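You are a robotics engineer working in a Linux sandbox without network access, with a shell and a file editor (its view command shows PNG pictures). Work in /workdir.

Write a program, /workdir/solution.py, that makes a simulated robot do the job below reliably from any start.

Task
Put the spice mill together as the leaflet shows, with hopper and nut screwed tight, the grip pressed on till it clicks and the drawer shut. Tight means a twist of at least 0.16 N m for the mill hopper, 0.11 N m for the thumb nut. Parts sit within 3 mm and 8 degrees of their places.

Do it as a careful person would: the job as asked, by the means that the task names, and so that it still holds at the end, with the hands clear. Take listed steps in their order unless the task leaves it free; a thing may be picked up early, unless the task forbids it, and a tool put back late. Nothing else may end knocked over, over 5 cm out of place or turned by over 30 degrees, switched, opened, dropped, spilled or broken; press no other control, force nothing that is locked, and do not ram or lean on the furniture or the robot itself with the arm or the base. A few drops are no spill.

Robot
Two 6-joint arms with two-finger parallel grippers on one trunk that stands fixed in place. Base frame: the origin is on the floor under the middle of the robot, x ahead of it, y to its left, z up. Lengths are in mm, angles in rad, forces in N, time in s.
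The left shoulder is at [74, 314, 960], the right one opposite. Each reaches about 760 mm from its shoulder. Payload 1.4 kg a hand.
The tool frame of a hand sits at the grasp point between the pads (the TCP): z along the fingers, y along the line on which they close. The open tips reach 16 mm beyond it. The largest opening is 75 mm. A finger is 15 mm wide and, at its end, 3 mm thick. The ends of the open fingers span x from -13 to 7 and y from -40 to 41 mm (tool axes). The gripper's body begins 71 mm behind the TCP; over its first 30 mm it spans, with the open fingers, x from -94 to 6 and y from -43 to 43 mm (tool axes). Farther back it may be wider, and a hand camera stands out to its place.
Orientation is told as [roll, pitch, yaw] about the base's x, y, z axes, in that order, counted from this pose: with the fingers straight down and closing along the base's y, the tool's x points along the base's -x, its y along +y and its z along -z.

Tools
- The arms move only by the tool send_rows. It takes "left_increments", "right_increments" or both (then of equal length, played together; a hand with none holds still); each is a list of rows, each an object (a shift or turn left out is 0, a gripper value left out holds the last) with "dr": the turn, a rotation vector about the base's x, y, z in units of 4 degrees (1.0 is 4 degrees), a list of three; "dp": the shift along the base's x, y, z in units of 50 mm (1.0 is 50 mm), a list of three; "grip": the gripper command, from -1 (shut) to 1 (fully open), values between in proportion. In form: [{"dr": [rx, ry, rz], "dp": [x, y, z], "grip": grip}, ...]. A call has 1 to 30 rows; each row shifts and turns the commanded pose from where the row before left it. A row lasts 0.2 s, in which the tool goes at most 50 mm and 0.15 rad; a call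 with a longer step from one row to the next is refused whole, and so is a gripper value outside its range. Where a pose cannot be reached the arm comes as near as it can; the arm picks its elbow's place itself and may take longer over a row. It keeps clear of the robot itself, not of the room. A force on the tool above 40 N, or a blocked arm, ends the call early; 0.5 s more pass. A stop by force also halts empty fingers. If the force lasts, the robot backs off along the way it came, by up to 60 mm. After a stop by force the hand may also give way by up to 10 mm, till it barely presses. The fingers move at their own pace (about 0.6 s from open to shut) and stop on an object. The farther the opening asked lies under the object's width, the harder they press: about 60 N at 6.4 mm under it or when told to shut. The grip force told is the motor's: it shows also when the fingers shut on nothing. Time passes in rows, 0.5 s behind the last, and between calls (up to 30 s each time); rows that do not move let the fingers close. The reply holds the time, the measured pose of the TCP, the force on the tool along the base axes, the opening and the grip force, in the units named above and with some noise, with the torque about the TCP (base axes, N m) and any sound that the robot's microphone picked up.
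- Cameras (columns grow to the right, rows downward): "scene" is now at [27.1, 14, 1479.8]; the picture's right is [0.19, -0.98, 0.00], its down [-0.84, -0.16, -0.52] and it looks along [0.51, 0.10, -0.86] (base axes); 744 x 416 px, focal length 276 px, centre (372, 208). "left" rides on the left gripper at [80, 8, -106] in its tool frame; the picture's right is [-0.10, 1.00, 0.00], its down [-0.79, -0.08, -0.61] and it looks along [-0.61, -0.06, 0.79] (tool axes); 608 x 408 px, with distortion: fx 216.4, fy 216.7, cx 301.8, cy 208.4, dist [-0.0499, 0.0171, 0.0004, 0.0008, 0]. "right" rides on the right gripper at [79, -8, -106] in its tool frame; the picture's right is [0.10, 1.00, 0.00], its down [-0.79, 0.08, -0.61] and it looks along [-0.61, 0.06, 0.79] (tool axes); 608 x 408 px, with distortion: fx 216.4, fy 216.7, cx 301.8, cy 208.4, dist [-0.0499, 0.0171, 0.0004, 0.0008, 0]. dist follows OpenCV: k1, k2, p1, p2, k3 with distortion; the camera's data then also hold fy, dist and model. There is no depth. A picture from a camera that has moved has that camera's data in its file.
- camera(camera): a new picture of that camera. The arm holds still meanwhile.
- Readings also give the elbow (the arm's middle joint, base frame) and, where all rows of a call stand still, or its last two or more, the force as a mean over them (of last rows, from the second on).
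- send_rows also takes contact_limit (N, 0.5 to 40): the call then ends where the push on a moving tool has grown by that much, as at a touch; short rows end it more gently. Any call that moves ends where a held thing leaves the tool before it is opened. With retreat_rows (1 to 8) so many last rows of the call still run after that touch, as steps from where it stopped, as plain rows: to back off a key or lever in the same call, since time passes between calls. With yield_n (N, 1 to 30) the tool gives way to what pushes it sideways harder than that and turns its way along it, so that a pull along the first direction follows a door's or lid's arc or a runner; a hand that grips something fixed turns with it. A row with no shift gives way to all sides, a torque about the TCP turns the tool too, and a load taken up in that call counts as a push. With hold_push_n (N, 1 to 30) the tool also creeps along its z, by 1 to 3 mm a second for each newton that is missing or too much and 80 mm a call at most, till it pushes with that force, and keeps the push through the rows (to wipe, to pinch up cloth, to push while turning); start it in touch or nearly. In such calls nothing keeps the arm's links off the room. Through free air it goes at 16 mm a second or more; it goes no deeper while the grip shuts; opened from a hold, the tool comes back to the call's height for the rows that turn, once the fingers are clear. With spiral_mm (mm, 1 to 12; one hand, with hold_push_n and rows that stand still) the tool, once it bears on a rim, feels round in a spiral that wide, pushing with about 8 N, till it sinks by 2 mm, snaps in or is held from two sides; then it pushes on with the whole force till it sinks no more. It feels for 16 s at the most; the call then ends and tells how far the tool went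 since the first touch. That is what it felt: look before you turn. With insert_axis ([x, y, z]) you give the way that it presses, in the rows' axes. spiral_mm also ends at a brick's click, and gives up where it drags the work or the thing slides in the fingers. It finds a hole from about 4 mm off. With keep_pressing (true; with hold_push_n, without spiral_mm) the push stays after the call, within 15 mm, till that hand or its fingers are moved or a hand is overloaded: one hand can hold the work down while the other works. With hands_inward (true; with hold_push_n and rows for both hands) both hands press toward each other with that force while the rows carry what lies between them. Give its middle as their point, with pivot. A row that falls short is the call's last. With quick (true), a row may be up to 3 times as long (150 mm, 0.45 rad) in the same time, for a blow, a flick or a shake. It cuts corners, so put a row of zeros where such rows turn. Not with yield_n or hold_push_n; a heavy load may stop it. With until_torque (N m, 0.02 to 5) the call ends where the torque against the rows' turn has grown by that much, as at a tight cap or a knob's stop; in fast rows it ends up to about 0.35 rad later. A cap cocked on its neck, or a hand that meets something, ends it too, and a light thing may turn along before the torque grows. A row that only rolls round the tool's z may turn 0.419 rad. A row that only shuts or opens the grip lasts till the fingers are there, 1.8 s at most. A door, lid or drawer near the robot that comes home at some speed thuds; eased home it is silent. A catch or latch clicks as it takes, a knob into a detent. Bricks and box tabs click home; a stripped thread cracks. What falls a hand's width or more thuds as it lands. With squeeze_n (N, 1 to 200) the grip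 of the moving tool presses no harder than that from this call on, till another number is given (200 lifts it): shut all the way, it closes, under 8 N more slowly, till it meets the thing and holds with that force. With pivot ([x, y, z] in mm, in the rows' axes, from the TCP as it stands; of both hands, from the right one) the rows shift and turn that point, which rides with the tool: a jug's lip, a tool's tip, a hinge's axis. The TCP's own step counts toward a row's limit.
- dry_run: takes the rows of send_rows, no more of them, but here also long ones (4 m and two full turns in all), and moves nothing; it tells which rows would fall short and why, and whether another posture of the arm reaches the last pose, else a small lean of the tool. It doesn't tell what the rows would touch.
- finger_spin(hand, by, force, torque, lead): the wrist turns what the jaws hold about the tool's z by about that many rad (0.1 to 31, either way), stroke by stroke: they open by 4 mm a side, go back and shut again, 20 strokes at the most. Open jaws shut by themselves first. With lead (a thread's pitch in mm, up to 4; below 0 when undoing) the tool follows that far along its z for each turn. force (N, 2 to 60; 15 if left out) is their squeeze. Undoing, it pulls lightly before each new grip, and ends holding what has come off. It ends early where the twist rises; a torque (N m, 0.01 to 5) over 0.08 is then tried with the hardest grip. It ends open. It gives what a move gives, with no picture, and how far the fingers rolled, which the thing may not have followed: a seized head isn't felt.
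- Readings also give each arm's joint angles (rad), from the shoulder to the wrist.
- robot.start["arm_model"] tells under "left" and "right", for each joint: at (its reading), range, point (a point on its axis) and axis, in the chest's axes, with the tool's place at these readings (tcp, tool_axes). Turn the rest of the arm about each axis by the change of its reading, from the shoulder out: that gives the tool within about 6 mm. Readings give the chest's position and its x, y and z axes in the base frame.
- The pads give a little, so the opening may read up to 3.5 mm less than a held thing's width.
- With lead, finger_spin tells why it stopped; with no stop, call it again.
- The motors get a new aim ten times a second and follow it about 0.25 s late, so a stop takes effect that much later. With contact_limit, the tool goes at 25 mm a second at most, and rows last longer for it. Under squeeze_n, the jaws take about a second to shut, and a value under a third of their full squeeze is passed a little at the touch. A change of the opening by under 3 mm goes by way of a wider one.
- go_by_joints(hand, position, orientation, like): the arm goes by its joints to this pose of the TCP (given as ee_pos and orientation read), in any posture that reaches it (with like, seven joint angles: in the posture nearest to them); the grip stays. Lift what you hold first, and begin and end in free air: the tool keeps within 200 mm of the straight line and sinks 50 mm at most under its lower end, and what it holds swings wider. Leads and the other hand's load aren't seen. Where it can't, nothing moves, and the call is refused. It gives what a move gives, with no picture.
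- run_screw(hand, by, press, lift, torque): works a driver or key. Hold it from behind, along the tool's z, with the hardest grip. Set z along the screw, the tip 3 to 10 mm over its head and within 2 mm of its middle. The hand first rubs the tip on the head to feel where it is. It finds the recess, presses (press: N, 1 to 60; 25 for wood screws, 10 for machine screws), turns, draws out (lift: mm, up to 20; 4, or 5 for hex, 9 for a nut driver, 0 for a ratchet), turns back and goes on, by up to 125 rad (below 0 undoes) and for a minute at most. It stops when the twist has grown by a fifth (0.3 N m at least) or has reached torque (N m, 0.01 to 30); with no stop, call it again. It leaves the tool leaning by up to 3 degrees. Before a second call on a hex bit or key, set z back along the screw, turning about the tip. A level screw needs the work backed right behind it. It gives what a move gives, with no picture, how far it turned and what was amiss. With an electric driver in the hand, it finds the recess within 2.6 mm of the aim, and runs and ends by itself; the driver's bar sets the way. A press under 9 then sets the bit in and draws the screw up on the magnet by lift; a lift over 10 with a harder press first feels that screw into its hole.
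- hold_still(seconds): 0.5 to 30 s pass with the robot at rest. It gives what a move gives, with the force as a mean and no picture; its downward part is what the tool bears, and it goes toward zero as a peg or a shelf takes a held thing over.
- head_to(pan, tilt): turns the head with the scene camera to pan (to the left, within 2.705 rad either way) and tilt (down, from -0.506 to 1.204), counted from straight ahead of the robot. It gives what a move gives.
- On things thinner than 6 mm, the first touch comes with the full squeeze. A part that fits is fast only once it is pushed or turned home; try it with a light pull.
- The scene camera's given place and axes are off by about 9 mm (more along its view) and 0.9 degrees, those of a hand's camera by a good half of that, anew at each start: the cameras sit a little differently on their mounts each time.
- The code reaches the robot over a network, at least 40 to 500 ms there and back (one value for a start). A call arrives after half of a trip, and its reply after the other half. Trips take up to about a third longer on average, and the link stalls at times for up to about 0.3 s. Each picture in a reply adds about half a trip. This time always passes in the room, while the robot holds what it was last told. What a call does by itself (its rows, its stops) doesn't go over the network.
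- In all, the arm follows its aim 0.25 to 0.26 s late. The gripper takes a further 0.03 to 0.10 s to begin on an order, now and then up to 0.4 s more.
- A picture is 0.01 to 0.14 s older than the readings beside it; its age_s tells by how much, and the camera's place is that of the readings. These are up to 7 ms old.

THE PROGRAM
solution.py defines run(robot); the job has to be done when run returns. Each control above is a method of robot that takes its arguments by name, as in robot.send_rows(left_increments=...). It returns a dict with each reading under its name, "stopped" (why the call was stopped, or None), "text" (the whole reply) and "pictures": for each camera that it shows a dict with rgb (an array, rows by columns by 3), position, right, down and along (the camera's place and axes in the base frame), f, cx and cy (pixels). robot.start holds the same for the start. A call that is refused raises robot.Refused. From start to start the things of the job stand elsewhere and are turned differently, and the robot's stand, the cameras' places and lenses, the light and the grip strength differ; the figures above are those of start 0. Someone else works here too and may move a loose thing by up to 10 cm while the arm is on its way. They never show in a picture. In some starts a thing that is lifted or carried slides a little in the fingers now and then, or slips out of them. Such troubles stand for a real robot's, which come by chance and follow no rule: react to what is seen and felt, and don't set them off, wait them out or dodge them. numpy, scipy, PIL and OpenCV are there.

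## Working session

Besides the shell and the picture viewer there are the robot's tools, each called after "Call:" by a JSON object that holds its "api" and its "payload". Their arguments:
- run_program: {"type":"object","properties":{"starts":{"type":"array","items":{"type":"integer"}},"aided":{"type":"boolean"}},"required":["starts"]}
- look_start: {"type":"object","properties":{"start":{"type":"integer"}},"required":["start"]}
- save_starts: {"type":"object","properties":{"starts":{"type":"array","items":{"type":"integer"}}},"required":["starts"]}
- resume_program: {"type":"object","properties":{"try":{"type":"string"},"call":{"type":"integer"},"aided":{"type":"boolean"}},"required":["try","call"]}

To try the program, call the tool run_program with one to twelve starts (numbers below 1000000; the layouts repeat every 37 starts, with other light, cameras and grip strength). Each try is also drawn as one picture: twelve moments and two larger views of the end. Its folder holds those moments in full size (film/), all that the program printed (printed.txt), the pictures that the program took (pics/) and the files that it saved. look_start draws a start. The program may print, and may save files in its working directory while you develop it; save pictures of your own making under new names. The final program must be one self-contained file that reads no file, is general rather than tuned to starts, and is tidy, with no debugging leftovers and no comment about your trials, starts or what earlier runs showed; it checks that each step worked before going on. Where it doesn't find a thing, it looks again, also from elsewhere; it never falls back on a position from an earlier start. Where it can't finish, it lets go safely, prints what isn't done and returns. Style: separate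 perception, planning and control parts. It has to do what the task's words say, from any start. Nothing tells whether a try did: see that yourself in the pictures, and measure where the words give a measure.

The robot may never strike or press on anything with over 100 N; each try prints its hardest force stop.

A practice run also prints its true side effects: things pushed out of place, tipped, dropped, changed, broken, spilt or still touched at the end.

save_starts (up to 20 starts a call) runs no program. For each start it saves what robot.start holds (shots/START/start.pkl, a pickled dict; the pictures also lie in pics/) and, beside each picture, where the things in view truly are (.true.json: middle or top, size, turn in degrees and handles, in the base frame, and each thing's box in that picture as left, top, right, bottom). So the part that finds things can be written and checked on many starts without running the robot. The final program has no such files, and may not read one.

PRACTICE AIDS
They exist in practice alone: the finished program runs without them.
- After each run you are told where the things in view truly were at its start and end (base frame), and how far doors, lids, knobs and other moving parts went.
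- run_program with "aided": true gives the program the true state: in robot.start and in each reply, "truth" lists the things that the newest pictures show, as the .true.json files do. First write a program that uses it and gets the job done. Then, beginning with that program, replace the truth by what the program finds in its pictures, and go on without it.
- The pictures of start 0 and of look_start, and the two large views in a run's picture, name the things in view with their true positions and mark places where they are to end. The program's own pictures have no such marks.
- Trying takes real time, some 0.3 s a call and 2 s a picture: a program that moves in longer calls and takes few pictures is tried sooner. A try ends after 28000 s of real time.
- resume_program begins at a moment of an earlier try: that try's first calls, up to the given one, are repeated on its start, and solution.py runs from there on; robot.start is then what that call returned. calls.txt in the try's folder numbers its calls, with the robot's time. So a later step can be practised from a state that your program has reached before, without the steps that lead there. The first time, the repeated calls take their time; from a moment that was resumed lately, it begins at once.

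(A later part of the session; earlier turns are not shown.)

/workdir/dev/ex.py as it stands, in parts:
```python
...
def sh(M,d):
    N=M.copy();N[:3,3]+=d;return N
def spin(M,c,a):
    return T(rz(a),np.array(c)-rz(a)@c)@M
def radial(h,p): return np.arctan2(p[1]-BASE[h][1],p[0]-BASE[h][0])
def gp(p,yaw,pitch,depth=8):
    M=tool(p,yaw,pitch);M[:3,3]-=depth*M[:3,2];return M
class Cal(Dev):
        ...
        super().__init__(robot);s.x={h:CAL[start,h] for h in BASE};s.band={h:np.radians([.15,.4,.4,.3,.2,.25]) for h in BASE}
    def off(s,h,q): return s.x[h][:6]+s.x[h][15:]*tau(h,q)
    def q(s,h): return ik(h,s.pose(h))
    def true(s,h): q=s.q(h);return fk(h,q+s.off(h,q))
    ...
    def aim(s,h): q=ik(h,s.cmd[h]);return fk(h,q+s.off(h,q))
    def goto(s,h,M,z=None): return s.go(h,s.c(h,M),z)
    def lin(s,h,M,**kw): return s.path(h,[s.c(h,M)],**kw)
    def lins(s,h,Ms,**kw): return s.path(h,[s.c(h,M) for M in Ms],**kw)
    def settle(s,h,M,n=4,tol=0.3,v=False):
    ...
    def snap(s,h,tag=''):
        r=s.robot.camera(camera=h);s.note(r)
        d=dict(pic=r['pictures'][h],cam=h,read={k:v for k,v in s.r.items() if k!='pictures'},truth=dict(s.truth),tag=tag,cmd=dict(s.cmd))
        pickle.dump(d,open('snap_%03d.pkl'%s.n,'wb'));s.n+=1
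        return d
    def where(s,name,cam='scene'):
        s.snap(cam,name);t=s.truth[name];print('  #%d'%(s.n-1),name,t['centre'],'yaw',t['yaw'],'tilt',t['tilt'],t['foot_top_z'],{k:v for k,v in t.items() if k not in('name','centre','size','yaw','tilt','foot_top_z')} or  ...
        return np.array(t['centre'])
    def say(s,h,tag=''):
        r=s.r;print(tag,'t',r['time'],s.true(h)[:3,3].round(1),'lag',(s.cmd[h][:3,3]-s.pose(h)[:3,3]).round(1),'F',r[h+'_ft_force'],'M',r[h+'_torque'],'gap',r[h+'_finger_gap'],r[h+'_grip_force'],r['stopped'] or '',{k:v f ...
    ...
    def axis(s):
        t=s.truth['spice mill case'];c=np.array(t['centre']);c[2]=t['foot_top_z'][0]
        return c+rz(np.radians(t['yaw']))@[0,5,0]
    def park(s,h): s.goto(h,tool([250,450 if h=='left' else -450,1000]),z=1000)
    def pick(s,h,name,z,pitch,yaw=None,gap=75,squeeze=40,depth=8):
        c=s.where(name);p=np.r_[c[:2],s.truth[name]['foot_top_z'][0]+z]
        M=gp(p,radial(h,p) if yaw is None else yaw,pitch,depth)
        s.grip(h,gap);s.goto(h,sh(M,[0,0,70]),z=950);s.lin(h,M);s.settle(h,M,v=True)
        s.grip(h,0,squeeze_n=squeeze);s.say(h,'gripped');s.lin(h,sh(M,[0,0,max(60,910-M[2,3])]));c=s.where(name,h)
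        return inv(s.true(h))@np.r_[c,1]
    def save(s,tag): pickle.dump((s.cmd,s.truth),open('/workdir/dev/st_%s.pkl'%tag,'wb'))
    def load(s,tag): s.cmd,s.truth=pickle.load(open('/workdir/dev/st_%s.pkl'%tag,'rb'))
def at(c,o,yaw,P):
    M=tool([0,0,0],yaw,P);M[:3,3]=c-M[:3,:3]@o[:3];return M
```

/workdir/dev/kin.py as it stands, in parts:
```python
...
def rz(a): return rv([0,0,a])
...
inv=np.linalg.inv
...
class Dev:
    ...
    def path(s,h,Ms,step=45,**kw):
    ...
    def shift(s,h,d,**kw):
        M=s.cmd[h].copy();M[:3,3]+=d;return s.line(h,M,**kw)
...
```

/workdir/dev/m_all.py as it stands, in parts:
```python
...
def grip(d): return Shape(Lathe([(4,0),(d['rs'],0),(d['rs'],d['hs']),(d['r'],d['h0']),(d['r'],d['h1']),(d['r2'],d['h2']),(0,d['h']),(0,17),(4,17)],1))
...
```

```bash
cd /workdir; cat > solution.py <<'EOF'
import sys; sys.path.insert(0,'/workdir/dev')
from ex import *
def run(robot):
    D=Cal(robot,13);h='left';P=0.55;D.load('hop')
    A=D.axis();y0=radial(h,A)
    for s in range(7):
        D.grip(h,72);z=D.where('mill hopper',h)[2]
        G=lambda a,dz=0:gp(np.r_[A[:2],z+13+dz],y0+a,P,4)
        a0=np.arctan2(*(-D.aim(h)[1::-1,0]))-y0
        D.lins(h,[G(a) for a in np.linspace(a0,1.0,16)])
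        D.grip(h,0,squeeze_n=20)
        for k in range(4):
            D.lins(h,[G(1.0-0.5*k-0.125*i,-4) for i in(1,2,3,4)]);D.say(h,'turn')
            if k%2: D.where('mill hopper',h)
    D.save('hop2')
EOF
```

```text
(no output)
```

Call:
{"api": "resume_program", "payload": {"try": "012_start13", "call": 105, "aided": true}}

```text
start 13: the program ran to its end; ended at 262 s after 70 calls; force stops 0; side effects: mill spindle is still touched; mill hopper is still touched; picture: runs/013_start13/film.png
truly, at the start (base frame, mm): spice mill case middle [469.0, 31.0, 796.0], turned -90.0 degrees; spice drawer middle [333.0, -90.0, 774.0], turned -77.0 degrees; ring burr middle [457.0, 233.0, 764.0], turned -117.0 degrees; burr spindle middle [514.0, 191.0, 814.0], turned -90.0 degrees; hopper cover middle [367.0, 203.0, 762.0], turned -85.0 degrees; thrust collar middle [320.0, 313.0, 757.0], turned 155.0 degrees; mill crank middle [535.0, -211.0, 766.0], turned -113.0 degrees; mill hopper middle [420.0, 314.0, 777.0], turned -167.0 degrees; thumb nut middle [493.0, -129.0, 762.0], turned -92.0 degrees; crank grip middle [404.0, -273.0, 771.0], turned -76.0 degrees; pastry board middle [424.0, 31.0, 753.0], turned -90.0 degrees
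truly, at the end (base frame, mm): spice mill case middle [469.0, 31.0, 796.0], turned -91.0 degrees; spice drawer middle [333.0, -90.0, 774.0], turned -77.0 degrees; ring burr middle [474.0, 31.0, 840.0], turned -140.0 degrees; burr spindle middle [474.0, 31.0, 877.0], turned -153.0 degrees; hopper cover middle [367.0, 203.0, 762.0], turned -85.0 degrees; thrust collar middle [320.0, 313.0, 757.0], turned 155.0 degrees; mill crank middle [535.0, -211.0, 766.0], turned -113.0 degrees; mill hopper middle [474.0, 31.0, 854.0], turned -168.0 degrees; thumb nut middle [493.0, -129.0, 762.0], turned -92.0 degrees; crank grip middle [404.0, -273.0, 771.0], turned -76.0 degrees; pastry board middle [424.0, 31.0, 753.0], turned -90.0 degrees; mill leaflet middle [730.0, 19.0, 873.0], turned -89.0 degrees
opper [474.0, 31.0, 856.0] yaw 36.0 tilt 0 [831.0, 881.0] 
turn t 220.1 [473.2  30.5 876.3] lag [-1.3  0.6 -7.6] F [1.3, -2.8, 3.2] M [0.09, 0.1, 0.06] gap 56.9 19.3  
turn t 221.9 [473.5  32.  876. ] lag [-1.3  0.1 -7.4] F [3.3, -1.5, 3.8] M [-0.04, 0.17, 0.08] gap 56.9 19.0  
  #13 mill hopper [474.0, 31.0, 856.0] yaw -20.0 tilt 0 [830.0, 881.0] 
turn t 224.4 [475.   33.6 875.1] lag [-2.  -0.8 -6.4] F [2.3, -0.8, 2.0] M [0.07, 0.12, 0.0] gap 56.9 18.7  
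turn t 226.3 [475.5  32.2 873.9] lag [-1.5  0.8 -5.3] F [-2.4, 0.6, 0.1] M [0.0, 0.53, 0.04] gap 56.9 18.9  
  #14 mill hopper [474.0, 31.0, 855.0] yaw -77.0 tilt 0 [830.0, 880.0] 
  #15 mill hopper [474.0, 31.0, 855.0] yaw -77.0 tilt 0 [830.0, 880.0] 
turn t 237.2 [473.6  31.3 874.8] lag [-1.7 -0.2 -7.2] F [-1.8, 1.2, 1.6] M [-0.15, -0.05, 0.14] gap 56.9 19.4  
turn t 239.1 [473.6  31.9 874.7] lag [-1.3  0.2 -7.1] F [-0.9, 0.9, 1.6] M [-0.19, -0.02, 0.05] gap 56.9 19.8  
  #16 mill hopper [474.0, 31.0, 855.0] yaw -133.0 tilt 0 [830.0, 880.0] 
turn t 241.7 [473.9  31.9 873.9] lag [-0.9  0.9 -6.2] F [-3.5, 1.5, 0.1] M [-0.11, -0.02, 0.31] gap 56.9 19.7  
turn t 244.0 [475.   36.7 873.5] lag [-0.9 -3.6 -6.1] F [0.1, 0.8, -0.2] M [-0.1, 0.22, 0.08] gap 56.9 16.0  
  #17 mill hopper [474.0, 31.0, 854.0] yaw -167.0 tilt 0 [829.0, 879.0] 
  #18 mill hopper [474.0, 31.0, 854.0] yaw -167.0 tilt 0 [829.0, 879.0] 
turn t 254.9 [478.2  31.3 872.1] lag [-6.5 -0.2 -5.3] F [-0.4, -0.4, -0.9] M [0.27, 0.04, 0.42] gap 56.9 19.5  
turn t 257.3 [487.4  24.6 873.6] lag [-15.5   7.3  -6.2] F [5.9, -4.2, 0.2] M [0.0, 0.01, 0.16] gap 55.1 15.9  
  #19 mill hopper [474.0, 31.0, 854.0] yaw -168.0 tilt 0 [829.0, 880.0] 
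turn t 259.9 [485.7  13.6 885.6] lag [-13.   18.6 -18.2] F [1.2, -3.0, 1.5] M [-0.01, -0.09, 0.0] gap 41.0 2.0  
STOP t 261.1 [487.7   8.2 889.6] lag [-14.7  24.8 -19.4] F [-3.4, 0.8, 0.1] M [-0.08, -0.02, 0.05] gap 18.4 0.2 stopped in row 1 (left hand): the held thing left the tool; the commanded pose is now the measured one {'stopped in row 1 (left hand)': 'the held thing left the tool; the commanded pose is now the measured one'}
turn t 261.1 [487.7   8.2 889.6] lag [0. 0. 0.] F [-3.4, 0.8, 0.1] M [-0.08, -0.02, 0.05] gap 18.4 0.2 stopped in row 1 (left hand): the held thing left the tool; the commanded pose is now the measured one {'stopped in row 1 (left hand)': 'the held thing left the tool; the commanded pose is now the measured one'}
  #20 mill hopper [474.0, 31.0, 854.0] yaw -168.0 tilt 0 [829.0, 879.0]
```

```bash
cd /workdir; tail -3 runs/012_start13/calls.txt; cat runs/013_start13/printed.txt
```

```text
103 138.7 s camera
104 140.5 s send_rows
105 141.0 s camera
  #0 mill hopper [474.0, 31.0, 859.0] yaw 126.0 tilt 0 [834.0, 884.0] 
turn t 151.4 [474.9  31.1 879.4] lag [-3.  -0.  -7.7] F [0.9, -2.1, 3.3] M [-0.06, 0.0, 0.04] gap 56.9 18.9  
turn t 153.3 [475.1  31.7 879. ] lag [-2.8  0.3 -7.3] F [3.1, -2.0, 1.0] M [-0.09, 0.01, 0.04] gap 56.9 19.1  
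  #1 mill hopper [474.0, 31.0, 859.0] yaw 69.0 tilt 0 [834.0, 884.0] 
turn t 156.0 [475.5  32.1 877.9] lag [-2.5  0.7 -6.2] F [-0.2, 1.0, -0.4] M [-0.1, 0.17, 0.02] gap 56.9 19.0  
turn t 157.8 [475.2  30.2 876.8] lag [-1.2  2.8 -5.3] F [-2.3, 1.5, 0.3] M [-0.11, 0.44, 0.03] gap 56.9 19.4  
  #2 mill hopper [474.0, 31.0, 858.0] yaw 13.0 tilt 0 [833.0, 883.0] 
  #3 mill hopper [474.0, 31.0, 858.0] yaw 13.0 tilt 0 [833.0, 883.0] 
turn t 168.7 [473.4  31.3 878.4] lag [-1.6 -0.2 -7.7] F [0.6, -0.2, 0.6] M [-0.2, -0.04, 0.07] gap 56.9 19.1  
turn t 170.6 [472.8  30.5 877.6] lag [-0.6  1.5 -7. ] F [1.6, -0.8, 1.9] M [-0.23, 0.06, 0.01] gap 56.9 19.2  
  #4 mill hopper [474.0, 31.0, 858.0] yaw -43.0 tilt 0 [833.0, 883.0] 
turn t 173.2 [473.8  31.5 876.6] lag [-0.8  1.3 -5.9] F [-4.1, 1.2, 1.1] M [-0.18, 0.04, 0.05] gap 56.9 18.6  
turn t 175.1 [475.9  32.4 876.1] lag [-1.9  0.6 -5.6] F [-1.4, 0.1, 0.8] M [-0.02, 0.45, 0.0] gap 56.9 18.9  
  #5 mill hopper [474.0, 31.0, 857.0] yaw -99.0 tilt 0 [832.0, 882.0] 
  #6 mill hopper [474.0, 31.0, 857.0] yaw -99.0 tilt 0 [832.0, 882.0] 
turn t 185.9 [473.3  30.2 875.8] lag [-1.4  0.9 -6.1] F [0.5, -0.7, 2.1] M [-0.1, 0.03, 0.07] gap 56.9 18.8  
turn t 187.7 [474.2  32.3 875.6] lag [-2.  -0.2 -5.9] F [2.3, -1.3, 2.9] M [0.01, 0.11, 0.06] gap 56.9 19.2  
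  #7 mill hopper [474.0, 31.0, 857.0] yaw -156.0 tilt 0 [832.0, 882.0] 
turn t 190.4 [473.8  31.2 874.6] lag [-0.9  1.7 -4.9] F [-1.6, 0.2, 0.9] M [-0.19, 0.14, 0.06] gap 56.9 19.4  
turn t 192.2 [475.1  31.3 873.2] lag [-1.2  1.7 -3.7] F [-3.6, 1.2, 0.1] M [-0.07, 0.29, 0.08] gap 56.9 19.6  
  #8 mill hopper [474.0, 31.0, 857.0] yaw 148.0 tilt 0 [832.0, 882.0] 
  #9 mill hopper [474.0, 31.0, 857.0] yaw 148.0 tilt 0 [832.0, 882.0] 
turn t 203.1 [474.   31.1 875.6] lag [-2.1  0.  -5.9] F [1.0, -1.0, 2.2] M [-0.09, 0.06, 0.04] gap 56.9 18.8  
turn t 204.9 [474.1  30.8 875.4] lag [-1.9  1.3 -5.7] F [-0.2, 0.8, 3.4] M [-0.22, 0.17, 0.05] gap 56.9 19.2  
  #10 mill hopper [474.0, 31.0, 856.0] yaw 92.0 tilt 0 [831.0, 881.0] 
turn t 207.5 [474.4  31.9 874.6] lag [-1.5  1.  -4.9] F [-1.6, 1.1, -0.4] M [-0.21, 0.21, 0.07] gap 56.9 19.4  
turn t 209.3 [475.8  31.9 873.4] lag [-1.9  1.1 -3.8] F [-1.1, 1.3, 0.1] M [-0.01, 0.52, 0.05] gap 56.9 19.2  
  #11 mill hopper [474.0, 31.0, 856.0] yaw 36.0 tilt 0 [831.0, 881.0] 
  #12 mill hopper [474.0, 31.0, 856.0] yaw 36.0 tilt 0 [831.0, 881.0] 
turn t 220.1 [473.2  30.5 876.3] lag [-1.3  0.6 -7.6] F [1.3, -2.8, 3.2] M [0.09, 0.1, 0.06] gap 56.9 19.3  
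turn t 221.9 [473.5  32.  876. ] lag [-1.3  0.1 -7.4] F [3.3, -1.5, 3.8] M [-0.04, 0.17, 0.08] gap 56.9 19.0  
  #13 mill hopper [474.0, 31.0, 856.0] yaw -20.0 tilt 0 [830.0, 881.0] 
turn t 224.4 [475.   33.6 875.1] lag [-2.  -0.8 -6.4] F [2.3, -0.8, 2.0] M [0.07, 0.12, 0.0] gap 56.9 18.7  
turn t 226.3 [475.5  32.2 873.9] lag [-1.5  0.8 -5.3] F [-2.4, 0.6, 0.1] M [0.0, 0.53, 0.04] gap 56.9 18.9  
  #14 mill hopper [474.0, 31.0, 855.0] yaw -77.0 tilt 0 [830.0, 880.0] 
  #15 mill hopper [474.0, 31.0, 855.0] yaw -77.0 tilt 0 [830.0, 880.0] 
turn t 237.2 [473.6  31.3 874.8] lag [-1.7 -0.2 -7.2] F [-1.8, 1.2, 1.6] M [-0.15, -0.05, 0.14] gap 56.9 19.4  
turn t 239.1 [473.6  31.9 874.7] lag [-1.3  0.2 -7.1] F [-0.9, 0.9, 1.6] M [-0.19, -0.02, 0.05] gap 56.9 19.8  
  #16 mill hopper [474.0, 31.0, 855.0] yaw -133.0 tilt 0 [830.0, 880.0] 
turn t 241.7 [473.9  31.9 873.9] lag [-0.9  0.9 -6.2] F [-3.5, 1.5, 0.1] M [-0.11, -0.02, 0.31] gap 56.9 19.7  
turn t 244.0 [475.   36.7 873.5] lag [-0.9 -3.6 -6.1] F [0.1, 0.8, -0.2] M [-0.1, 0.22, 0.08] gap 56.9 16.0  
  #17 mill hopper [474.0, 31.0, 854.0] yaw -167.0 tilt 0 [829.0, 879.0] 
  #18 mill hopper [474.0, 31.0, 854.0] yaw -167.0 tilt 0 [829.0, 879.0] 
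turn t 254.9 [478.2  31.3 872.1] lag [-6.5 -0.2 -5.3] F [-0.4, -0.4, -0.9] M [0.27, 0.04, 0.42] gap 56.9 19.5  
turn t 257.3 [487.4  24.6 873.6] lag [-15.5   7.3  -6.2] F [5.9, -4.2, 0.2] M [0.0, 0.01, 0.16] gap 55.1 15.9  
  #19 mill hopper [474.0, 31.0, 854.0] yaw -168.0 tilt 0 [829.0, 880.0] 
turn t 259.9 [485.7  13.6 885.6] lag [-13.   18.6 -18.2] F [1.2, -3.0, 1.5] M [-0.01, -0.09, 0.0] gap 41.0 2.0  
STOP t 261.1 [487.7   8.2 889.6] lag [-14.7  24.8 -19.4] F [-3.4, 0.8, 0.1] M [-0.08, -0.02, 0.05] gap 18.4 0.2 stopped in row 1 (left hand): the held thing left the tool; the commanded pose is now the measured one {'stopped in row 1 (left hand)': 'the held thing left the tool; the commanded pose is now the measured one'}
turn t 261.1 [487.7   8.2 889.6] lag [0. 0. 0.] F [-3.4, 0.8, 0.1] M [-0.08, -0.02, 0.05] gap 18.4 0.2 stopped in row 1 (left hand): the held thing left the tool; the commanded pose is now the measured one {'stopped in row 1 (left hand)': 'the held thing left the tool; the commanded pose is now the measured one'}
  #20 mill hopper [474.0, 31.0, 854.0] yaw -168.0 tilt 0 [829.0, 879.0] 
```

```bash
cd /workdir; python3 - <<'EOF'
s=open('dev/ex.py').read()
s=s.replace("    def off(s,h,q)","""        s.logf='/workdir/dev/log_%d.pkl'%start
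        if s.r['time']>0 and os.path.exists(s.logf):
            f=open(s.logf,'rb');best=None;key=np.r_[s.r['left_ee_pos'],s.r['right_ee_pos'],s.r['time']]
            try:
                while True:
                    k,c,t=pickle.load(f);d=norm(k-key)
                    if best is None or d<=best[0]: best=d,c,t
            except EOFError: pass
            print('resumed',best[0]);s.cmd=best[1];s.truth={**best[2],**s.truth}
    def log(s): pickle.dump((np.r_[s.r['left_ee_pos'],s.r['right_ee_pos'],s.r['time']],dict(s.cmd),dict(s.truth)),open(s.logf,'ab'))
    def rows(s,h,rows,**kw):
        k=super().rows(h,rows,**kw);s.log();return k
    def off(s,h,q)""",1)
open('dev/ex.py','w').write(s)
EOF
grep -n "" runs/013_start13/calls.txt | sed -n 150,162p
cat > solution.py <<'EOF'
import sys; sys.path.insert(0,'/workdir/dev')
from ex import *
def run(robot):
    D=Cal(robot,13);h='left';P=0.55;D.load('hop')
    A=D.axis();y0=radial(h,A)
    for s in range(6):
        D.grip(h,72);z=D.where('mill hopper',h)[2]
        G=lambda a,dz=0:gp(np.r_[A[:2],z+13+dz],y0+a,P,4)
        a0=np.arctan2(*(-D.aim(h)[1::-1,0]))-y0
        D.lins(h,[G(a) for a in np.linspace(a0,1.0,16)])
        D.grip(h,0,squeeze_n=40)
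        n=20 if s<5 else 12
        D.lins(h,[G(1.0-0.1*i,-4) for i in range(1,n+1)],until_torque=0.25);D.say(h,'turn')
    D.where('mill hopper',h)
    for k in range(1,16):
        D.lins(h,[G(-0.2-0.04*k,-4)]);D.r=robot.hold_still(seconds=0.5);D.snap(h)
        print(k,'cmd yaw %.1f'%np.degrees(np.arctan2(*(-D.aim(h)[1::-1,0]))),'hand %.1f'%np.degrees(np.arctan2(*(-D.true(h)[1::-1,0]))),'hopper',D.truth['mill hopper']['yaw'],'case',D.truth['spice mill case']['yaw'],D.r[h+'_torque'],D.true(h)[:3,3],D.r[h+'_finger_gap'])
        if D.r[h+'_torque'][2]>0.6: break
    D.grip(h,72);D.where('mill hopper',h)
EOF
```

```text
150:150 220.1 s send_rows
151:151 221.9 s send_rows
152:152 222.4 s camera
153:153 224.4 s send_rows
154:154 226.3 s send_rows
155:155 226.8 s camera
156:156 228.5 s send_rows
157:157 229.0 s camera
158:158 233.4 s send_rows
159:159 235.5 s send_rows
160:160 237.2 s send_rows
161:161 239.1 s send_rows
162:162 239.5 s camera
```

Call:
{"api": "resume_program", "payload": {"try": "012_start13", "call": 105, "aided": true}}

```text
start 13: the program ran to its end; ended at 264 s after 69 calls; force stops 0; side effects: none; picture: runs/014_start13/film.png
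truly, at the start (base frame, mm): spice mill case middle [469.0, 31.0, 796.0], turned -90.0 degrees; spice drawer middle [333.0, -90.0, 774.0], turned -77.0 degrees; ring burr middle [457.0, 233.0, 764.0], turned -117.0 degrees; burr spindle middle [514.0, 191.0, 814.0], turned -90.0 degrees; hopper cover middle [367.0, 203.0, 762.0], turned -85.0 degrees; thrust collar middle [320.0, 313.0, 757.0], turned 155.0 degrees; mill crank middle [535.0, -211.0, 766.0], turned -113.0 degrees; mill hopper middle [420.0, 314.0, 777.0], turned -167.0 degrees; thumb nut middle [493.0, -129.0, 762.0], turned -92.0 degrees; crank grip middle [404.0, -273.0, 771.0], turned -76.0 degrees; pastry board middle [424.0, 31.0, 753.0], turned -90.0 degrees
truly, at the end (base frame, mm): spice mill case middle [469.0, 31.0, 796.0], turned -90.0 degrees; spice drawer middle [333.0, -90.0, 774.0], turned -77.0 degrees; burr spindle middle [474.0, 31.0, 876.0], turned -118.0 degrees; hopper cover middle [367.0, 203.0, 762.0], turned -85.0 degrees; thrust collar middle [320.0, 312.0, 757.0], turned 155.0 degrees; mill crank middle [535.0, -211.0, 766.0], turned -113.0 degrees; mill hopper middle [474.0, 31.0, 854.0], turned -167.0 degrees; thumb nut middle [493.0, -130.0, 762.0], turned -92.0 degrees; crank grip middle [404.0, -273.0, 771.0], turned -76.0 degrees; pastry board middle [424.0, 31.0, 753.0], turned -90.0 degrees; mill leaflet middle [730.0, 19.0, 873.0], turned -89.0 degrees
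  #0 mill hopper [474.0, 31.0, 859.0] yaw 126.0 tilt 0 [834.0, 884.0] 
turn t 154.2 [476.3  32.9 877.7] lag [-2.3  0.1 -6.2] F [-2.3, 0.2, 0.5] M [0.0, 0.43, 0.06] gap 56.9 39.2  
  #1 mill hopper [474.0, 31.0, 858.0] yaw 13.0 tilt 0 [833.0, 883.0] 
turn t 167.5 [475.1  31.  876.1] lag [-1.1  2.  -5.6] F [0.1, 0.7, -0.7] M [-0.1, 0.63, 0.05] gap 56.9 39.1  
  #2 mill hopper [474.0, 31.0, 857.0] yaw -99.0 tilt 0 [832.0, 882.0] 
turn t 180.7 [476.4  32.8 874.8] lag [-2.4  0.2 -5.3] F [-2.5, 0.4, 0.9] M [0.01, 0.45, 0.1] gap 56.9 38.6  
  #3 mill hopper [474.0, 31.0, 857.0] yaw 148.0 tilt 0 [832.0, 882.0] 
turn t 193.9 [476.1  33.1 874.8] lag [-2.1 -0.1 -5.3] F [-2.9, 2.6, 0.4] M [-0.2, 0.29, 0.05] gap 56.9 38.9  
  #4 mill hopper [474.0, 31.0, 856.0] yaw 35.0 tilt 0 [831.0, 881.0] 
turn t 207.0 [476.3  33.8 874. ] lag [-2.2 -0.8 -5.5] F [-4.3, 2.5, 0.4] M [-0.18, 0.07, 0.1] gap 56.9 39.3  
  #5 mill hopper [474.0, 31.0, 855.0] yaw -77.0 tilt 0 [830.0, 880.0] 
turn t 218.5 [474.3  32.1 875. ] lag [-1.8  0.4 -7.4] F [-0.4, 1.2, 1.1] M [-0.03, 0.13, 0.09] gap 56.9 38.9  
  #6 mill hopper [474.0, 31.0, 855.0] yaw -144.0 tilt 0 [830.0, 880.0] 
1 cmd yaw -46.8 hand -45.6 hopper -147.0 case -90.0 [-0.23, 0.03, 0.08] [474.15  31.82 875.05] 56.9
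2 cmd yaw -49.1 hand -47.7 hopper -149.0 case -90.0 [-0.19, 0.05, 0.11] [474.21  31.78 874.98] 56.9
3 cmd yaw -51.3 hand -49.3 hopper -150.0 case -90.0 [0.0, 0.15, 0.12] [474.04  31.57 875.02] 56.9
4 cmd yaw -53.6 hand -51.7 hopper -153.0 case -90.0 [0.04, 0.22, 0.11] [474.19  31.53 874.96] 56.9
5 cmd yaw -55.9 hand -54.2 hopper -155.0 case -90.0 [-0.18, 0.06, 0.09] [474.27  31.78 874.85] 56.9
6 cmd yaw -58.2 hand -56.0 hopper -157.0 case -90.0 [-0.2, 0.12, 0.14] [474.21  31.65 874.83] 56.9
7 cmd yaw -60.5 hand -58.5 hopper -159.0 case -90.0 [-0.14, 0.11, 0.18] [474.27  31.7  874.82] 56.9
8 cmd yaw -62.8 hand -60.7 hopper -161.0 case -90.0 [-0.09, 0.09, 0.18] [474.35  31.64 874.7 ] 56.9
9 cmd yaw -65.1 hand -62.8 hopper -163.0 case -90.0 [-0.1, 0.11, 0.19] [474.52  31.69 874.68] 56.9
10 cmd yaw -67.4 hand -65.0 hopper -166.0 case -90.0 [-0.16, 0.07, 0.18] [474.68  31.74 874.68] 56.9
11 cmd yaw -69.7 hand -67.1 hopper -167.0 case -90.0 [0.04, -0.06, 0.43] [474.85  31.78 874.65] 56.9
12 cmd yaw -72.0 hand -67.4 hopper -167.0 case -90.0 [0.13, -0.19, 0.79] [475.59  32.56 874.58] 56.9
  #19 mill hopper [474.0, 31.0, 854.0] yaw -167.0 tilt 0 [829.0, 879.0]
```

```bash
cd /workdir; cat runs/014_start13/printed.txt | cut -c1-330
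```

```text
  #0 mill hopper [474.0, 31.0, 859.0] yaw 126.0 tilt 0 [834.0, 884.0] 
turn t 154.2 [476.3  32.9 877.7] lag [-2.3  0.1 -6.2] F [-2.3, 0.2, 0.5] M [0.0, 0.43, 0.06] gap 56.9 39.2  
  #1 mill hopper [474.0, 31.0, 858.0] yaw 13.0 tilt 0 [833.0, 883.0] 
turn t 167.5 [475.1  31.  876.1] lag [-1.1  2.  -5.6] F [0.1, 0.7, -0.7] M [-0.1, 0.63, 0.05] gap 56.9 39.1  
  #2 mill hopper [474.0, 31.0, 857.0] yaw -99.0 tilt 0 [832.0, 882.0] 
turn t 180.7 [476.4  32.8 874.8] lag [-2.4  0.2 -5.3] F [-2.5, 0.4, 0.9] M [0.01, 0.45, 0.1] gap 56.9 38.6  
  #3 mill hopper [474.0, 31.0, 857.0] yaw 148.0 tilt 0 [832.0, 882.0] 
turn t 193.9 [476.1  33.1 874.8] lag [-2.1 -0.1 -5.3] F [-2.9, 2.6, 0.4] M [-0.2, 0.29, 0.05] gap 56.9 38.9  
  #4 mill hopper [474.0, 31.0, 856.0] yaw 35.0 tilt 0 [831.0, 881.0] 
turn t 207.0 [476.3  33.8 874. ] lag [-2.2 -0.8 -5.5] F [-4.3, 2.5, 0.4] M [-0.18, 0.07, 0.1] gap 56.9 39.3  
  #5 mill hopper [474.0, 31.0, 855.0] yaw -77.0 tilt 0 [830.0, 880.0] 
turn t 218.5 [474.3  32.1 875. ] lag [-1.8  0.4 -7.4] F [-0.4, 1.2, 1.1] M [-0.03, 0.13, 0.09] gap 56.9 38.9  
  #6 mill hopper [474.0, 31.0, 855.0] yaw -144.0 tilt 0 [830.0, 880.0] 
1 cmd yaw -46.8 hand -45.6 hopper -147.0 case -90.0 [-0.23, 0.03, 0.08] [474.15  31.82 875.05] 56.9
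2 cmd yaw -49.1 hand -47.7 hopper -149.0 case -90.0 [-0.19, 0.05, 0.11] [474.21  31.78 874.98] 56.9
3 cmd yaw -51.3 hand -49.3 hopper -150.0 case -90.0 [0.0, 0.15, 0.12] [474.04  31.57 875.02] 56.9
4 cmd yaw -53.6 hand -51.7 hopper -153.0 case -90.0 [0.04, 0.22, 0.11] [474.19  31.53 874.96] 56.9
5 cmd yaw -55.9 hand -54.2 hopper -155.0 case -90.0 [-0.18, 0.06, 0.09] [474.27  31.78 874.85] 56.9
6 cmd yaw -58.2 hand -56.0 hopper -157.0 case -90.0 [-0.2, 0.12, 0.14] [474.21  31.65 874.83] 56.9
7 cmd yaw -60.5 hand -58.5 hopper -159.0 case -90.0 [-0.14, 0.11, 0.18] [474.27  31.7  874.82] 56.9
8 cmd yaw -62.8 hand -60.7 hopper -161.0 case -90.0 [-0.09, 0.09, 0.18] [474.35  31.64 874.7 ] 56.9
9 cmd yaw -65.1 hand -62.8 hopper -163.0 case -90.0 [-0.1, 0.11, 0.19] [474.52  31.69 874.68] 56.9
10 cmd yaw -67.4 hand -65.0 hopper -166.0 case -90.0 [-0.16, 0.07, 0.18] [474.68  31.74 874.68] 56.9
11 cmd yaw -69.7 hand -67.1 hopper -167.0 case -90.0 [0.04, -0.06, 0.43] [474.85  31.78 874.65] 56.9
12 cmd yaw -72.0 hand -67.4 hopper -167.0 case -90.0 [0.13, -0.19, 0.79] [475.59  32.56 874.58] 56.9
  #19 mill hopper [474.0, 31.0, 854.0] yaw -167.0 tilt 0 [829.0, 879.0] 
```

```bash
cd /workdir; tail -2 runs/014_start13/calls.txt
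cat > solution.py <<'EOF'
import sys; sys.path.insert(0,'/workdir/dev')
from ex import *
def run(robot):
    D=Cal(robot,13);h='left';P=0.55
    A=D.axis();y0=radial(h,A)
    D.lin(h,sh(D.aim(h),[0,0,110]))
    for name,z,half,seat,depth,gap in(('hopper cover',15,10.5,122,11,45),('thrust collar',7,5.2,143,11,55)):
        o=D.pick(h,name,z,P,depth=depth,gap=gap,squeeze=30)
        M=at(A+[0,0,181+half+6],o,y0,P);D.goto(h,M,z=975);D.settle(h,M,n=1);c=D.where(name,h)
        for k in range(5):
            D.shift(h,[0,0,-6.]);D.say(h,'dn')
        D.where(name,h)
        D.lin(h,at(A+[0,0,seat+half-6],o,y0,P));D.say(h,'dn');D.where(name,h)
        D.grip(h,gap);D.lin(h,sh(M,[0,0,20]));D.where(name,h);D.where('burr spindle',h)
    D.park(h)
EOF
```

```text
173 262.6 s send_rows
174 263.1 s camera
```

Call:
{"api": "resume_program", "payload": {"try": "014_start13", "call": 174, "aided": true}}

```text
start 13: the program ran to its end; ended at 345 s after 54 calls; force stops 0; side effects: none; picture: runs/015_start13/film.png
truly, at the start (base frame, mm): spice mill case middle [469.0, 31.0, 796.0], turned -90.0 degrees; spice drawer middle [333.0, -90.0, 774.0], turned -77.0 degrees; ring burr middle [457.0, 233.0, 764.0], turned -117.0 degrees; burr spindle middle [514.0, 191.0, 814.0], turned -90.0 degrees; hopper cover middle [367.0, 203.0, 762.0], turned -85.0 degrees; thrust collar middle [320.0, 313.0, 757.0], turned 155.0 degrees; mill crank middle [535.0, -211.0, 766.0], turned -113.0 degrees; mill hopper middle [420.0, 314.0, 777.0], turned -167.0 degrees; thumb nut middle [493.0, -129.0, 762.0], turned -92.0 degrees; crank grip middle [404.0, -273.0, 771.0], turned -76.0 degrees; pastry board middle [424.0, 31.0, 753.0], turned -90.0 degrees
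truly, at the end (base frame, mm): spice mill case middle [469.0, 31.0, 796.0], turned -90.0 degrees; spice drawer middle [333.0, -90.0, 774.0], turned -77.0 degrees; burr spindle middle [474.0, 31.0, 876.0], turned -118.0 degrees; hopper cover middle [475.0, 30.0, 885.0], turned -102.0 degrees; thrust collar middle [475.0, 30.0, 901.0], turned 115.0 degrees; mill crank middle [535.0, -211.0, 766.0], turned -113.0 degrees; mill hopper middle [474.0, 31.0, 854.0], turned -167.0 degrees; thumb nut middle [493.0, -130.0, 762.0], turned -92.0 degrees; crank grip middle [404.0, -273.0, 771.0], turned -76.0 degrees
M [0.0, 0.01, 0.0] gap 20.5 30.4  
dn t 292.6 [472.1  33.  945.8] lag [ 1.8 -1.8 -0.8] F [-1.2, 1.0, -1.2] M [0.01, 0.06, 0.01] gap 20.5 30.4  
dn t 293.8 [472.   32.4 940.7] lag [ 1.8 -1.1 -1.7] F [0.7, -0.8, 0.4] M [-0.02, 0.04, -0.02] gap 20.5 30.0  
dn t 295.1 [471.8  32.3 935.3] lag [ 1.9 -0.9 -2.2] F [0.4, 0.0, -0.3] M [0.02, 0.02, -0.01] gap 20.5 30.0  
  #3 hopper cover [472.0, 31.0, 920.0] yaw -102.0 tilt 1 [909.0, 931.0] 
dn t 297.0 [474.1  32.2 899.3] lag [-0.8  0.1 -6.7] F [-1.0, 0.4, 5.4] M [-0.07, 0.09, 0.04] gap 20.5 30.9  
  #4 hopper cover [475.0, 30.0, 885.0] yaw -102.0 tilt 0 [874.0, 895.0] 
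  #5 hopper cover [475.0, 30.0, 885.0] yaw -102.0 tilt 0 [874.0, 895.0] 
  #6 burr spindle [474.0, 31.0, 877.0] yaw -118.0 tilt 0 [820.0, 933.0] 
  #7 thrust collar [320.0, 312.0, 757.0] yaw 155.0 tilt 0 [752.0, 763.0] 
  settle 0 [2.38 0.38 3.96] [-0.06  1.07 -0.01 -0.3  -0.    0.01] [-0.06  1.07 -0.01 -0.3  -0.    0.01]
  settle 1 [-1.76 -0.12 -1.14] [ 0.03 -0.14 -0.18  0.05 -0.02  0.02] [-0.05  0.93 -0.18 -0.25 -0.02  0.02]
  settle 2 [ 1.82 -0.4   2.58] [ 0.21  0.7  -0.28  0.39 -0.2  -0.13] [ 0.14  0.42 -0.48  0.1  -0.2  -0.13]
  settle 3 [0.92 0.51 1.87] [-0.1   0.54 -0.04 -0.14  0.02  0.14] [ 0.04  0.96 -0.52  0.01 -0.17  0.14]
  settled [ 1.87 -0.61  0.89]
gripped t 317.9 [316.1 311.1 769. ] lag [-0.4 -0.4 -2.5] F [-0.3, 0.6, -0.2] M [0.02, -0.03, 0.03] gap 28.4 30.2  
  #8 thrust collar [310.0, 311.0, 901.0] yaw 154.0 tilt 1 [895.0, 907.0] 
  #9 thrust collar [476.0, 30.0, 942.0] yaw 119.0 tilt 1 [937.0, 948.0] 
dn t 327.6 [477.   31.7 950.1] lag [ 0.1 -0.8 -5.2] F [1.4, -1.1, -1.3] M [0.05, -0.05, 0.02] gap 28.4 30.0  
dn t 328.9 [476.4  30.3 943.2] lag [ 0.6  0.7 -4.4] F [0.7, 0.1, 0.9] M [-0.02, -0.01, 0.0] gap 28.4 29.1  
dn t 330.1 [475.3  31.  937.1] lag [ 1.6  0.1 -4.3] F [0.7, -1.2, 0.4] M [-0.03, 0.0, 0.04] gap 28.4 29.3  
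dn t 331.3 [475.7  30.7 931.6] lag [ 1.1  0.5 -4.8] F [0.5, -1.0, 1.3] M [0.04, -0.02, 0.01] gap 28.4 29.8  
dn t 332.5 [475.4  30.9 925.6] lag [ 1.2  0.3 -4.8] F [-1.0, -0.7, 0.4] M [-0.01, 0.04, 0.02] gap 28.4 29.4  
  #10 thrust collar [476.0, 30.0, 914.0] yaw 118.0 tilt 1 [909.0, 920.0] 
dn t 334.5 [475.6  29.8 911.7] lag [ 0.1  1.1 -8.3] F [1.1, 0.9, 3.3] M [0.0, 0.06, -0.03] gap 28.1 27.3  
  #11 thrust collar [476.0, 30.0, 901.0] yaw 115.0 tilt 0 [895.0, 907.0] 
  #12 thrust collar [475.0, 30.0, 901.0] yaw 115.0 tilt 0 [895.0, 906.0] 
  #13 burr spindle [474.0, 31.0, 876.0] yaw -118.0 tilt 0 [820.0, 933.0]
```

```bash
cd /workdir; grep -v settle runs/015_start13/printed.txt | cut -c1-230;  python3 dev/sv.py v/a.png 3 0.8 full 015_start13:2,3,4,9,10,12
```

```text
resumed 0.5477225575051713
  #0 hopper cover [367.0, 203.0, 762.0] yaw -85.0 tilt 0 [752.0, 773.0] 
gripped t 280.8 [362.5 203.9 778. ] lag [ 0.4  0.1 -2.8] F [0.5, -0.7, 0.4] M [-0.01, 0.0, 0.01] gap 20.5 30.0  
  #1 hopper cover [358.0, 205.0, 895.0] yaw -86.0 tilt 1 [884.0, 906.0] 
  #2 hopper cover [472.0, 32.0, 948.0] yaw -101.0 tilt 1 [937.0, 959.0] 
dn t 290.1 [472.7  31.2 960.8] lag [ 1.5 -0.2 -3.7] F [2.4, -2.0, 0.0] M [0.01, 0.05, -0.07] gap 20.5 30.8  
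dn t 291.3 [472.3  32.  953.3] lag [ 1.8 -0.9 -2.3] F [1.5, -1.4, 0.3] M [0.0, 0.01, 0.0] gap 20.5 30.4  
dn t 292.6 [472.1  33.  945.8] lag [ 1.8 -1.8 -0.8] F [-1.2, 1.0, -1.2] M [0.01, 0.06, 0.01] gap 20.5 30.4  
dn t 293.8 [472.   32.4 940.7] lag [ 1.8 -1.1 -1.7] F [0.7, -0.8, 0.4] M [-0.02, 0.04, -0.02] gap 20.5 30.0  
dn t 295.1 [471.8  32.3 935.3] lag [ 1.9 -0.9 -2.2] F [0.4, 0.0, -0.3] M [0.02, 0.02, -0.01] gap 20.5 30.0  
  #3 hopper cover [472.0, 31.0, 920.0] yaw -102.0 tilt 1 [909.0, 931.0] 
dn t 297.0 [474.1  32.2 899.3] lag [-0.8  0.1 -6.7] F [-1.0, 0.4, 5.4] M [-0.07, 0.09, 0.04] gap 20.5 30.9  
  #4 hopper cover [475.0, 30.0, 885.0] yaw -102.0 tilt 0 [874.0, 895.0] 
  #5 hopper cover [475.0, 30.0, 885.0] yaw -102.0 tilt 0 [874.0, 895.0] 
  #6 burr spindle [474.0, 31.0, 877.0] yaw -118.0 tilt 0 [820.0, 933.0] 
  #7 thrust collar [320.0, 312.0, 757.0] yaw 155.0 tilt 0 [752.0, 763.0] 
gripped t 317.9 [316.1 311.1 769. ] lag [-0.4 -0.4 -2.5] F [-0.3, 0.6, -0.2] M [0.02, -0.03, 0.03] gap 28.4 30.2  
  #8 thrust collar [310.0, 311.0, 901.0] yaw 154.0 tilt 1 [895.0, 907.0] 
  #9 thrust collar [476.0, 30.0, 942.0] yaw 119.0 tilt 1 [937.0, 948.0] 
dn t 327.6 [477.   31.7 950.1] lag [ 0.1 -0.8 -5.2] F [1.4, -1.1, -1.3] M [0.05, -0.05, 0.02] gap 28.4 30.0  
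dn t 328.9 [476.4  30.3 943.2] lag [ 0.6  0.7 -4.4] F [0.7, 0.1, 0.9] M [-0.02, -0.01, 0.0] gap 28.4 29.1  
dn t 330.1 [475.3  31.  937.1] lag [ 1.6  0.1 -4.3] F [0.7, -1.2, 0.4] M [-0.03, 0.0, 0.04] gap 28.4 29.3  
dn t 331.3 [475.7  30.7 931.6] lag [ 1.1  0.5 -4.8] F [0.5, -1.0, 1.3] M [0.04, -0.02, 0.01] gap 28.4 29.8  
dn t 332.5 [475.4  30.9 925.6] lag [ 1.2  0.3 -4.8] F [-1.0, -0.7, 0.4] M [-0.01, 0.04, 0.02] gap 28.4 29.4  
  #10 thrust collar [476.0, 30.0, 914.0] yaw 118.0 tilt 1 [909.0, 920.0] 
dn t 334.5 [475.6  29.8 911.7] lag [ 0.1  1.1 -8.3] F [1.1, 0.9, 3.3] M [0.0, 0.06, -0.03] gap 28.1 27.3  
  #11 thrust collar [476.0, 30.0, 901.0] yaw 115.0 tilt 0 [895.0, 907.0] 
  #12 thrust collar [475.0, 30.0, 901.0] yaw 115.0 tilt 0 [895.0, 906.0] 
  #13 burr spindle [474.0, 31.0, 876.0] yaw -118.0 tilt 0 [820.0, 933.0] 
```

View /workdir/v/a.png

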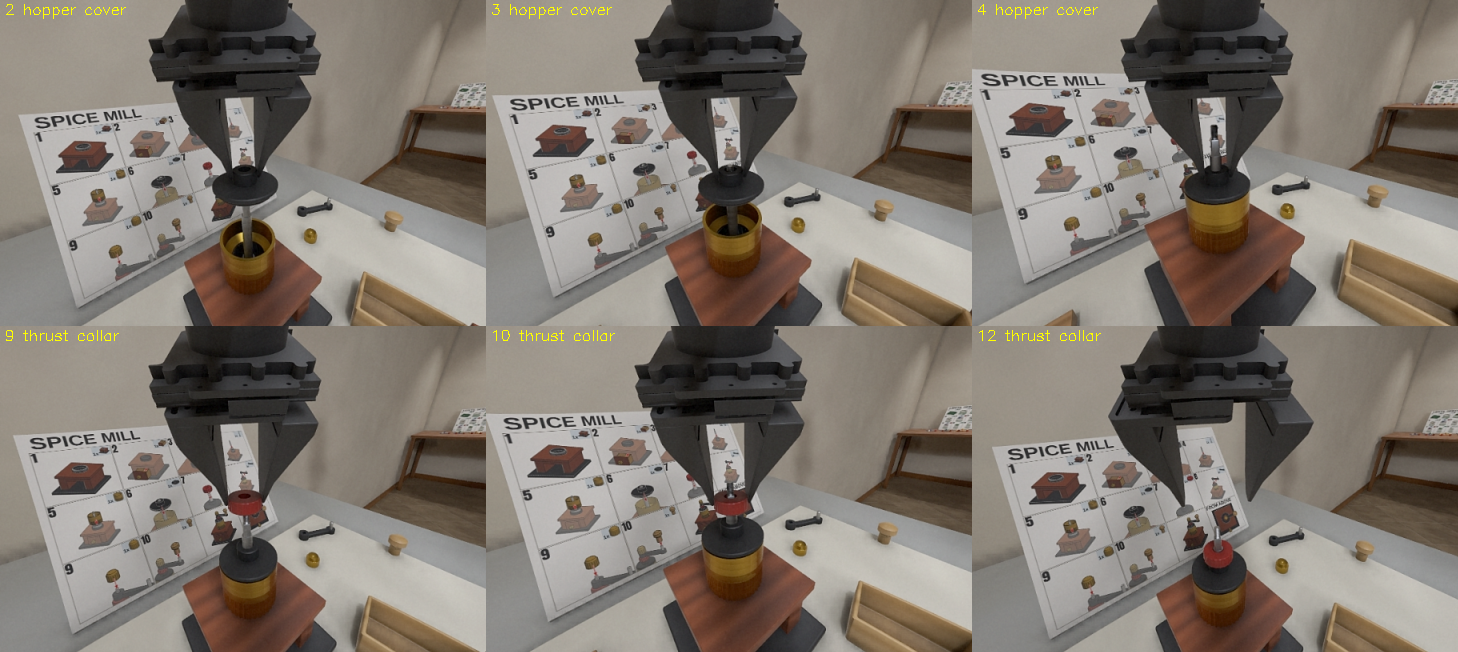

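```bash
cd /workdir; tail -1 runs/015_start13/calls.txt
cat > solution.py <<'EOF'
import sys; sys.path.insert(0,'/workdir/dev')
from ex import *
def run(robot):
    D=Cal(robot,13);h='right';P=0.55
    A=D.axis();y0=radial(h,A)
    c=D.where('mill crank');a=np.radians(D.truth['mill crank']['yaw']);u=rz(a)@[1,0,0]
    p=np.r_[c[:2],758]-14*u
    M=gp(p,a+np.pi,P,11);D.grip(h,40);D.goto(h,sh(M,[0,0,70]),z=950);D.lin(h,M);D.settle(h,M,n=2)
    D.grip(h,0,squeeze_n=40);D.say(h,'gripped');D.lin(h,sh(M,[0,0,140]));c=D.where('mill crank',h)
    a=np.radians(D.truth['mill crank']['yaw']);u=rz(a)@[1,0,0];hub=c-34.5*u;hub[2]=D.truth['mill crank']['foot_top_z'][0]
    o=inv(D.true(h))@np.r_[hub,1];yaw=np.radians(D.truth['burr spindle']['yaw'])+np.pi
    M=at(A+[0,0,188],o,yaw,P);D.goto(h,M,z=975);D.settle(h,M,n=1);D.where('mill crank',h)
    for k in range(11):
        D.shift(h,[0,0,-4.]);D.say(h,'dn')
    D.where('mill crank',h);D.where('burr spindle',h)
    M=D.aim(h)
    for k in range(4):
        D.lins(h,[spin(M,A,0.12*(k+1))]);D.say(h,'turn');D.where('mill crank',h);D.where('burr spindle',h)
    D.grip(h,40);D.lin(h,sh(D.aim(h),[0,0,70]));D.where('mill crank',h)
    o=D.pick(h,'thumb nut',9,P,depth=11,gap=50,squeeze=30)
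    M=at(A+[0,0,181+10.5+6],o,y0+0.5,P);D.goto(h,M,z=985);D.settle(h,M,n=1);c=D.where('thumb nut',h)
    for k in range(6):
        D.shift(h,[0,0,-4.]);D.say(h,'dn')
    D.where('thumb nut',h);M=D.aim(h)
    for k in range(4):
        D.lins(h,[spin(M,A,-0.12*(3*k+i)) for i in(1,2,3)]);D.say(h,'turn');D.where('thumb nut',h);D.where('mill crank',h)
EOF
```

```text
228 344.5 s send_rows
```

Call:
{"api": "resume_program", "payload": {"try": "015_start13", "call": 228, "aided": true}}

```text
start 13: the program ran to its end; ended at 437 s after 73 calls; force stops 0; side effects: mill nut is still touched; picture: runs/016_start13/film.png
truly, at the start (base frame, mm): spice mill case middle [469.0, 31.0, 796.0], turned -90.0 degrees; spice drawer middle [333.0, -90.0, 774.0], turned -77.0 degrees; ring burr middle [457.0, 233.0, 764.0], turned -117.0 degrees; burr spindle middle [514.0, 191.0, 814.0], turned -90.0 degrees; hopper cover middle [367.0, 203.0, 762.0], turned -85.0 degrees; thrust collar middle [320.0, 313.0, 757.0], turned 155.0 degrees; mill crank middle [535.0, -211.0, 766.0], turned -113.0 degrees; mill hopper middle [420.0, 314.0, 777.0], turned -167.0 degrees; thumb nut middle [493.0, -129.0, 762.0], turned -92.0 degrees; crank grip middle [404.0, -273.0, 771.0], turned -76.0 degrees; pastry board middle [424.0, 31.0, 753.0], turned -90.0 degrees
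truly, at the end (base frame, mm): spice mill case middle [469.0, 31.0, 796.0], turned -90.0 degrees; spice drawer middle [333.0, -90.0, 774.0], turned -77.0 degrees; burr spindle middle [475.0, 31.0, 877.0], turned -136.0 degrees; hopper cover middle [475.0, 30.0, 885.0], turned -103.0 degrees; thrust collar middle [475.0, 30.0, 901.0], turned 113.0 degrees; mill crank middle [449.0, 6.0, 920.0], turned -136.0 degrees; mill hopper middle [474.0, 31.0, 854.0], turned -167.0 degrees; thumb nut middle [474.0, 31.0, 938.0], turned -125.0 degrees; crank grip middle [405.0, -273.0, 771.0], turned -76.0 degrees; pastry board middle [424.0, 31.0, 753.0], turned -90.0 degrees; mill leaflet middle [730.0, 19.0, 873.0], turned -89.0 degrees
thumb nut [493.0, -130.0, 762.0] yaw -92.0 tilt 0 [752.0, 773.0] 
  settle 0 [0.17 2.88 3.72] [-0.1   0.63 -0.39  0.47 -0.73 -0.37] [-0.1   0.63 -0.39  0.47 -0.73 -0.37]
  settle 1 [-0.45 -0.11 -0.16] [-0.02  0.14 -0.41  0.48  0.12  0.28] [-0.12  0.77 -0.8   0.95 -0.61 -0.09]
  settle 2 [-1.07  0.4  -1.25] [ 0.07 -0.06 -0.26  0.29 -0.48 -0.14] [-0.03  0.71 -1.06  1.23 -0.34  0.03]
  settle 3 [1.98 1.68 2.79] [ 0.    0.09  0.58 -0.47 -0.38 -0.32] [ 0.11 -0.19 -0.47  0.76 -0.72 -0.15]
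  settled [-1.46 -0.51 -1.85]
gripped t 408.3 [ 485.3 -133.1  767.5] lag [ 0.9 -0.8 -0.2] F [-0.3, -0.5, 0.9] M [-0.03, 0.0, -0.03] gap 22.3 27.2  
  #15 thumb nut [491.0, -130.0, 901.0] yaw -91.0 tilt 0 [891.0, 912.0] 
  #16 thumb nut [476.0, 28.0, 948.0] yaw -46.0 tilt 1 [938.0, 959.0] 
dn t 417.3 [473.   23.6 952.2] lag [-0.8  1.8  3.8] F [2.1, 0.8, 0.0] M [0.01, 0.04, -0.01] gap 22.3 27.9  
dn t 418.5 [472.8  24.4 947.4] lag [-0.7  1.   4.6] F [2.0, 0.6, -0.6] M [-0.01, 0.04, 0.02] gap 22.3 27.1  
dn t 419.7 [471.9  24.  944. ] lag [0.2 1.3 4. ] F [-0.5, -0.9, 0.7] M [-0.04, 0.05, 0.01] gap 22.3 27.0  
dn t 420.9 [472.   24.5 943.9] lag [0.1 0.8 0.1] F [1.6, 0.7, 3.3] M [-0.06, 0.12, 0.0] gap 22.3 27.0  
dn t 422.2 [471.4  24.7 943.9] lag [ 0.6  0.6 -3.9] F [0.2, 0.5, 2.4] M [-0.03, 0.12, -0.01] gap 22.3 26.7  
dn t 423.4 [471.6  25.1 943.7] lag [ 0.4  0.2 -7.7] F [0.3, 0.9, 3.5] M [-0.05, 0.16, 0.0] gap 22.3 27.2  
  #17 thumb nut [474.0, 31.0, 939.0] yaw -43.0 tilt 1 [928.0, 949.0] 
turn t 425.7 [470.1  26.7 944.1] lag [-0.1 -0.4 -8.1] F [1.8, 1.2, 3.0] M [-0.01, 0.1, 0.05] gap 22.3 27.2  
  #18 thumb nut [474.0, 31.0, 938.0] yaw -63.0 tilt 0 [928.0, 949.0] 
  #19 mill crank [471.0, -4.0, 920.0] yaw -95.0 tilt 5 [902.0, 937.0] 
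turn t 428.8 [468.8  27.7 943.5] lag [-0.2  0.3 -7.5] F [-1.1, -1.0, 0.4] M [-0.01, 0.08, 0.02] gap 22.3 27.0  
  #20 thumb nut [474.0, 31.0, 938.0] yaw -83.0 tilt 0 [928.0, 949.0] 
  #21 mill crank [465.0, -3.0, 920.0] yaw -105.0 tilt 5 [902.0, 937.0] 
turn t 431.9 [468.3  29.9 943.4] lag [-0.4  0.2 -7.4] F [-1.8, -2.2, 1.1] M [0.03, 0.01, 0.0] gap 22.3 27.1  
  #22 thumb nut [474.0, 31.0, 938.0] yaw -104.0 tilt 0 [928.0, 949.0] 
  #23 mill crank [457.0, 0.0, 920.0] yaw -120.0 tilt 5 [902.0, 937.0] 
turn t 435.0 [468.8  31.8 943.6] lag [-0.9  0.4 -7.6] F [1.9, 1.1, 1.4] M [-0.01, 0.08, 0.02] gap 22.3 27.0  
  #24 thumb nut [474.0, 31.0, 938.0] yaw -125.0 tilt 0 [928.0, 949.0] 
  #25 mill crank [449.0, 6.0, 920.0] yaw -136.0 tilt 5 [902.0, 937.0]
```

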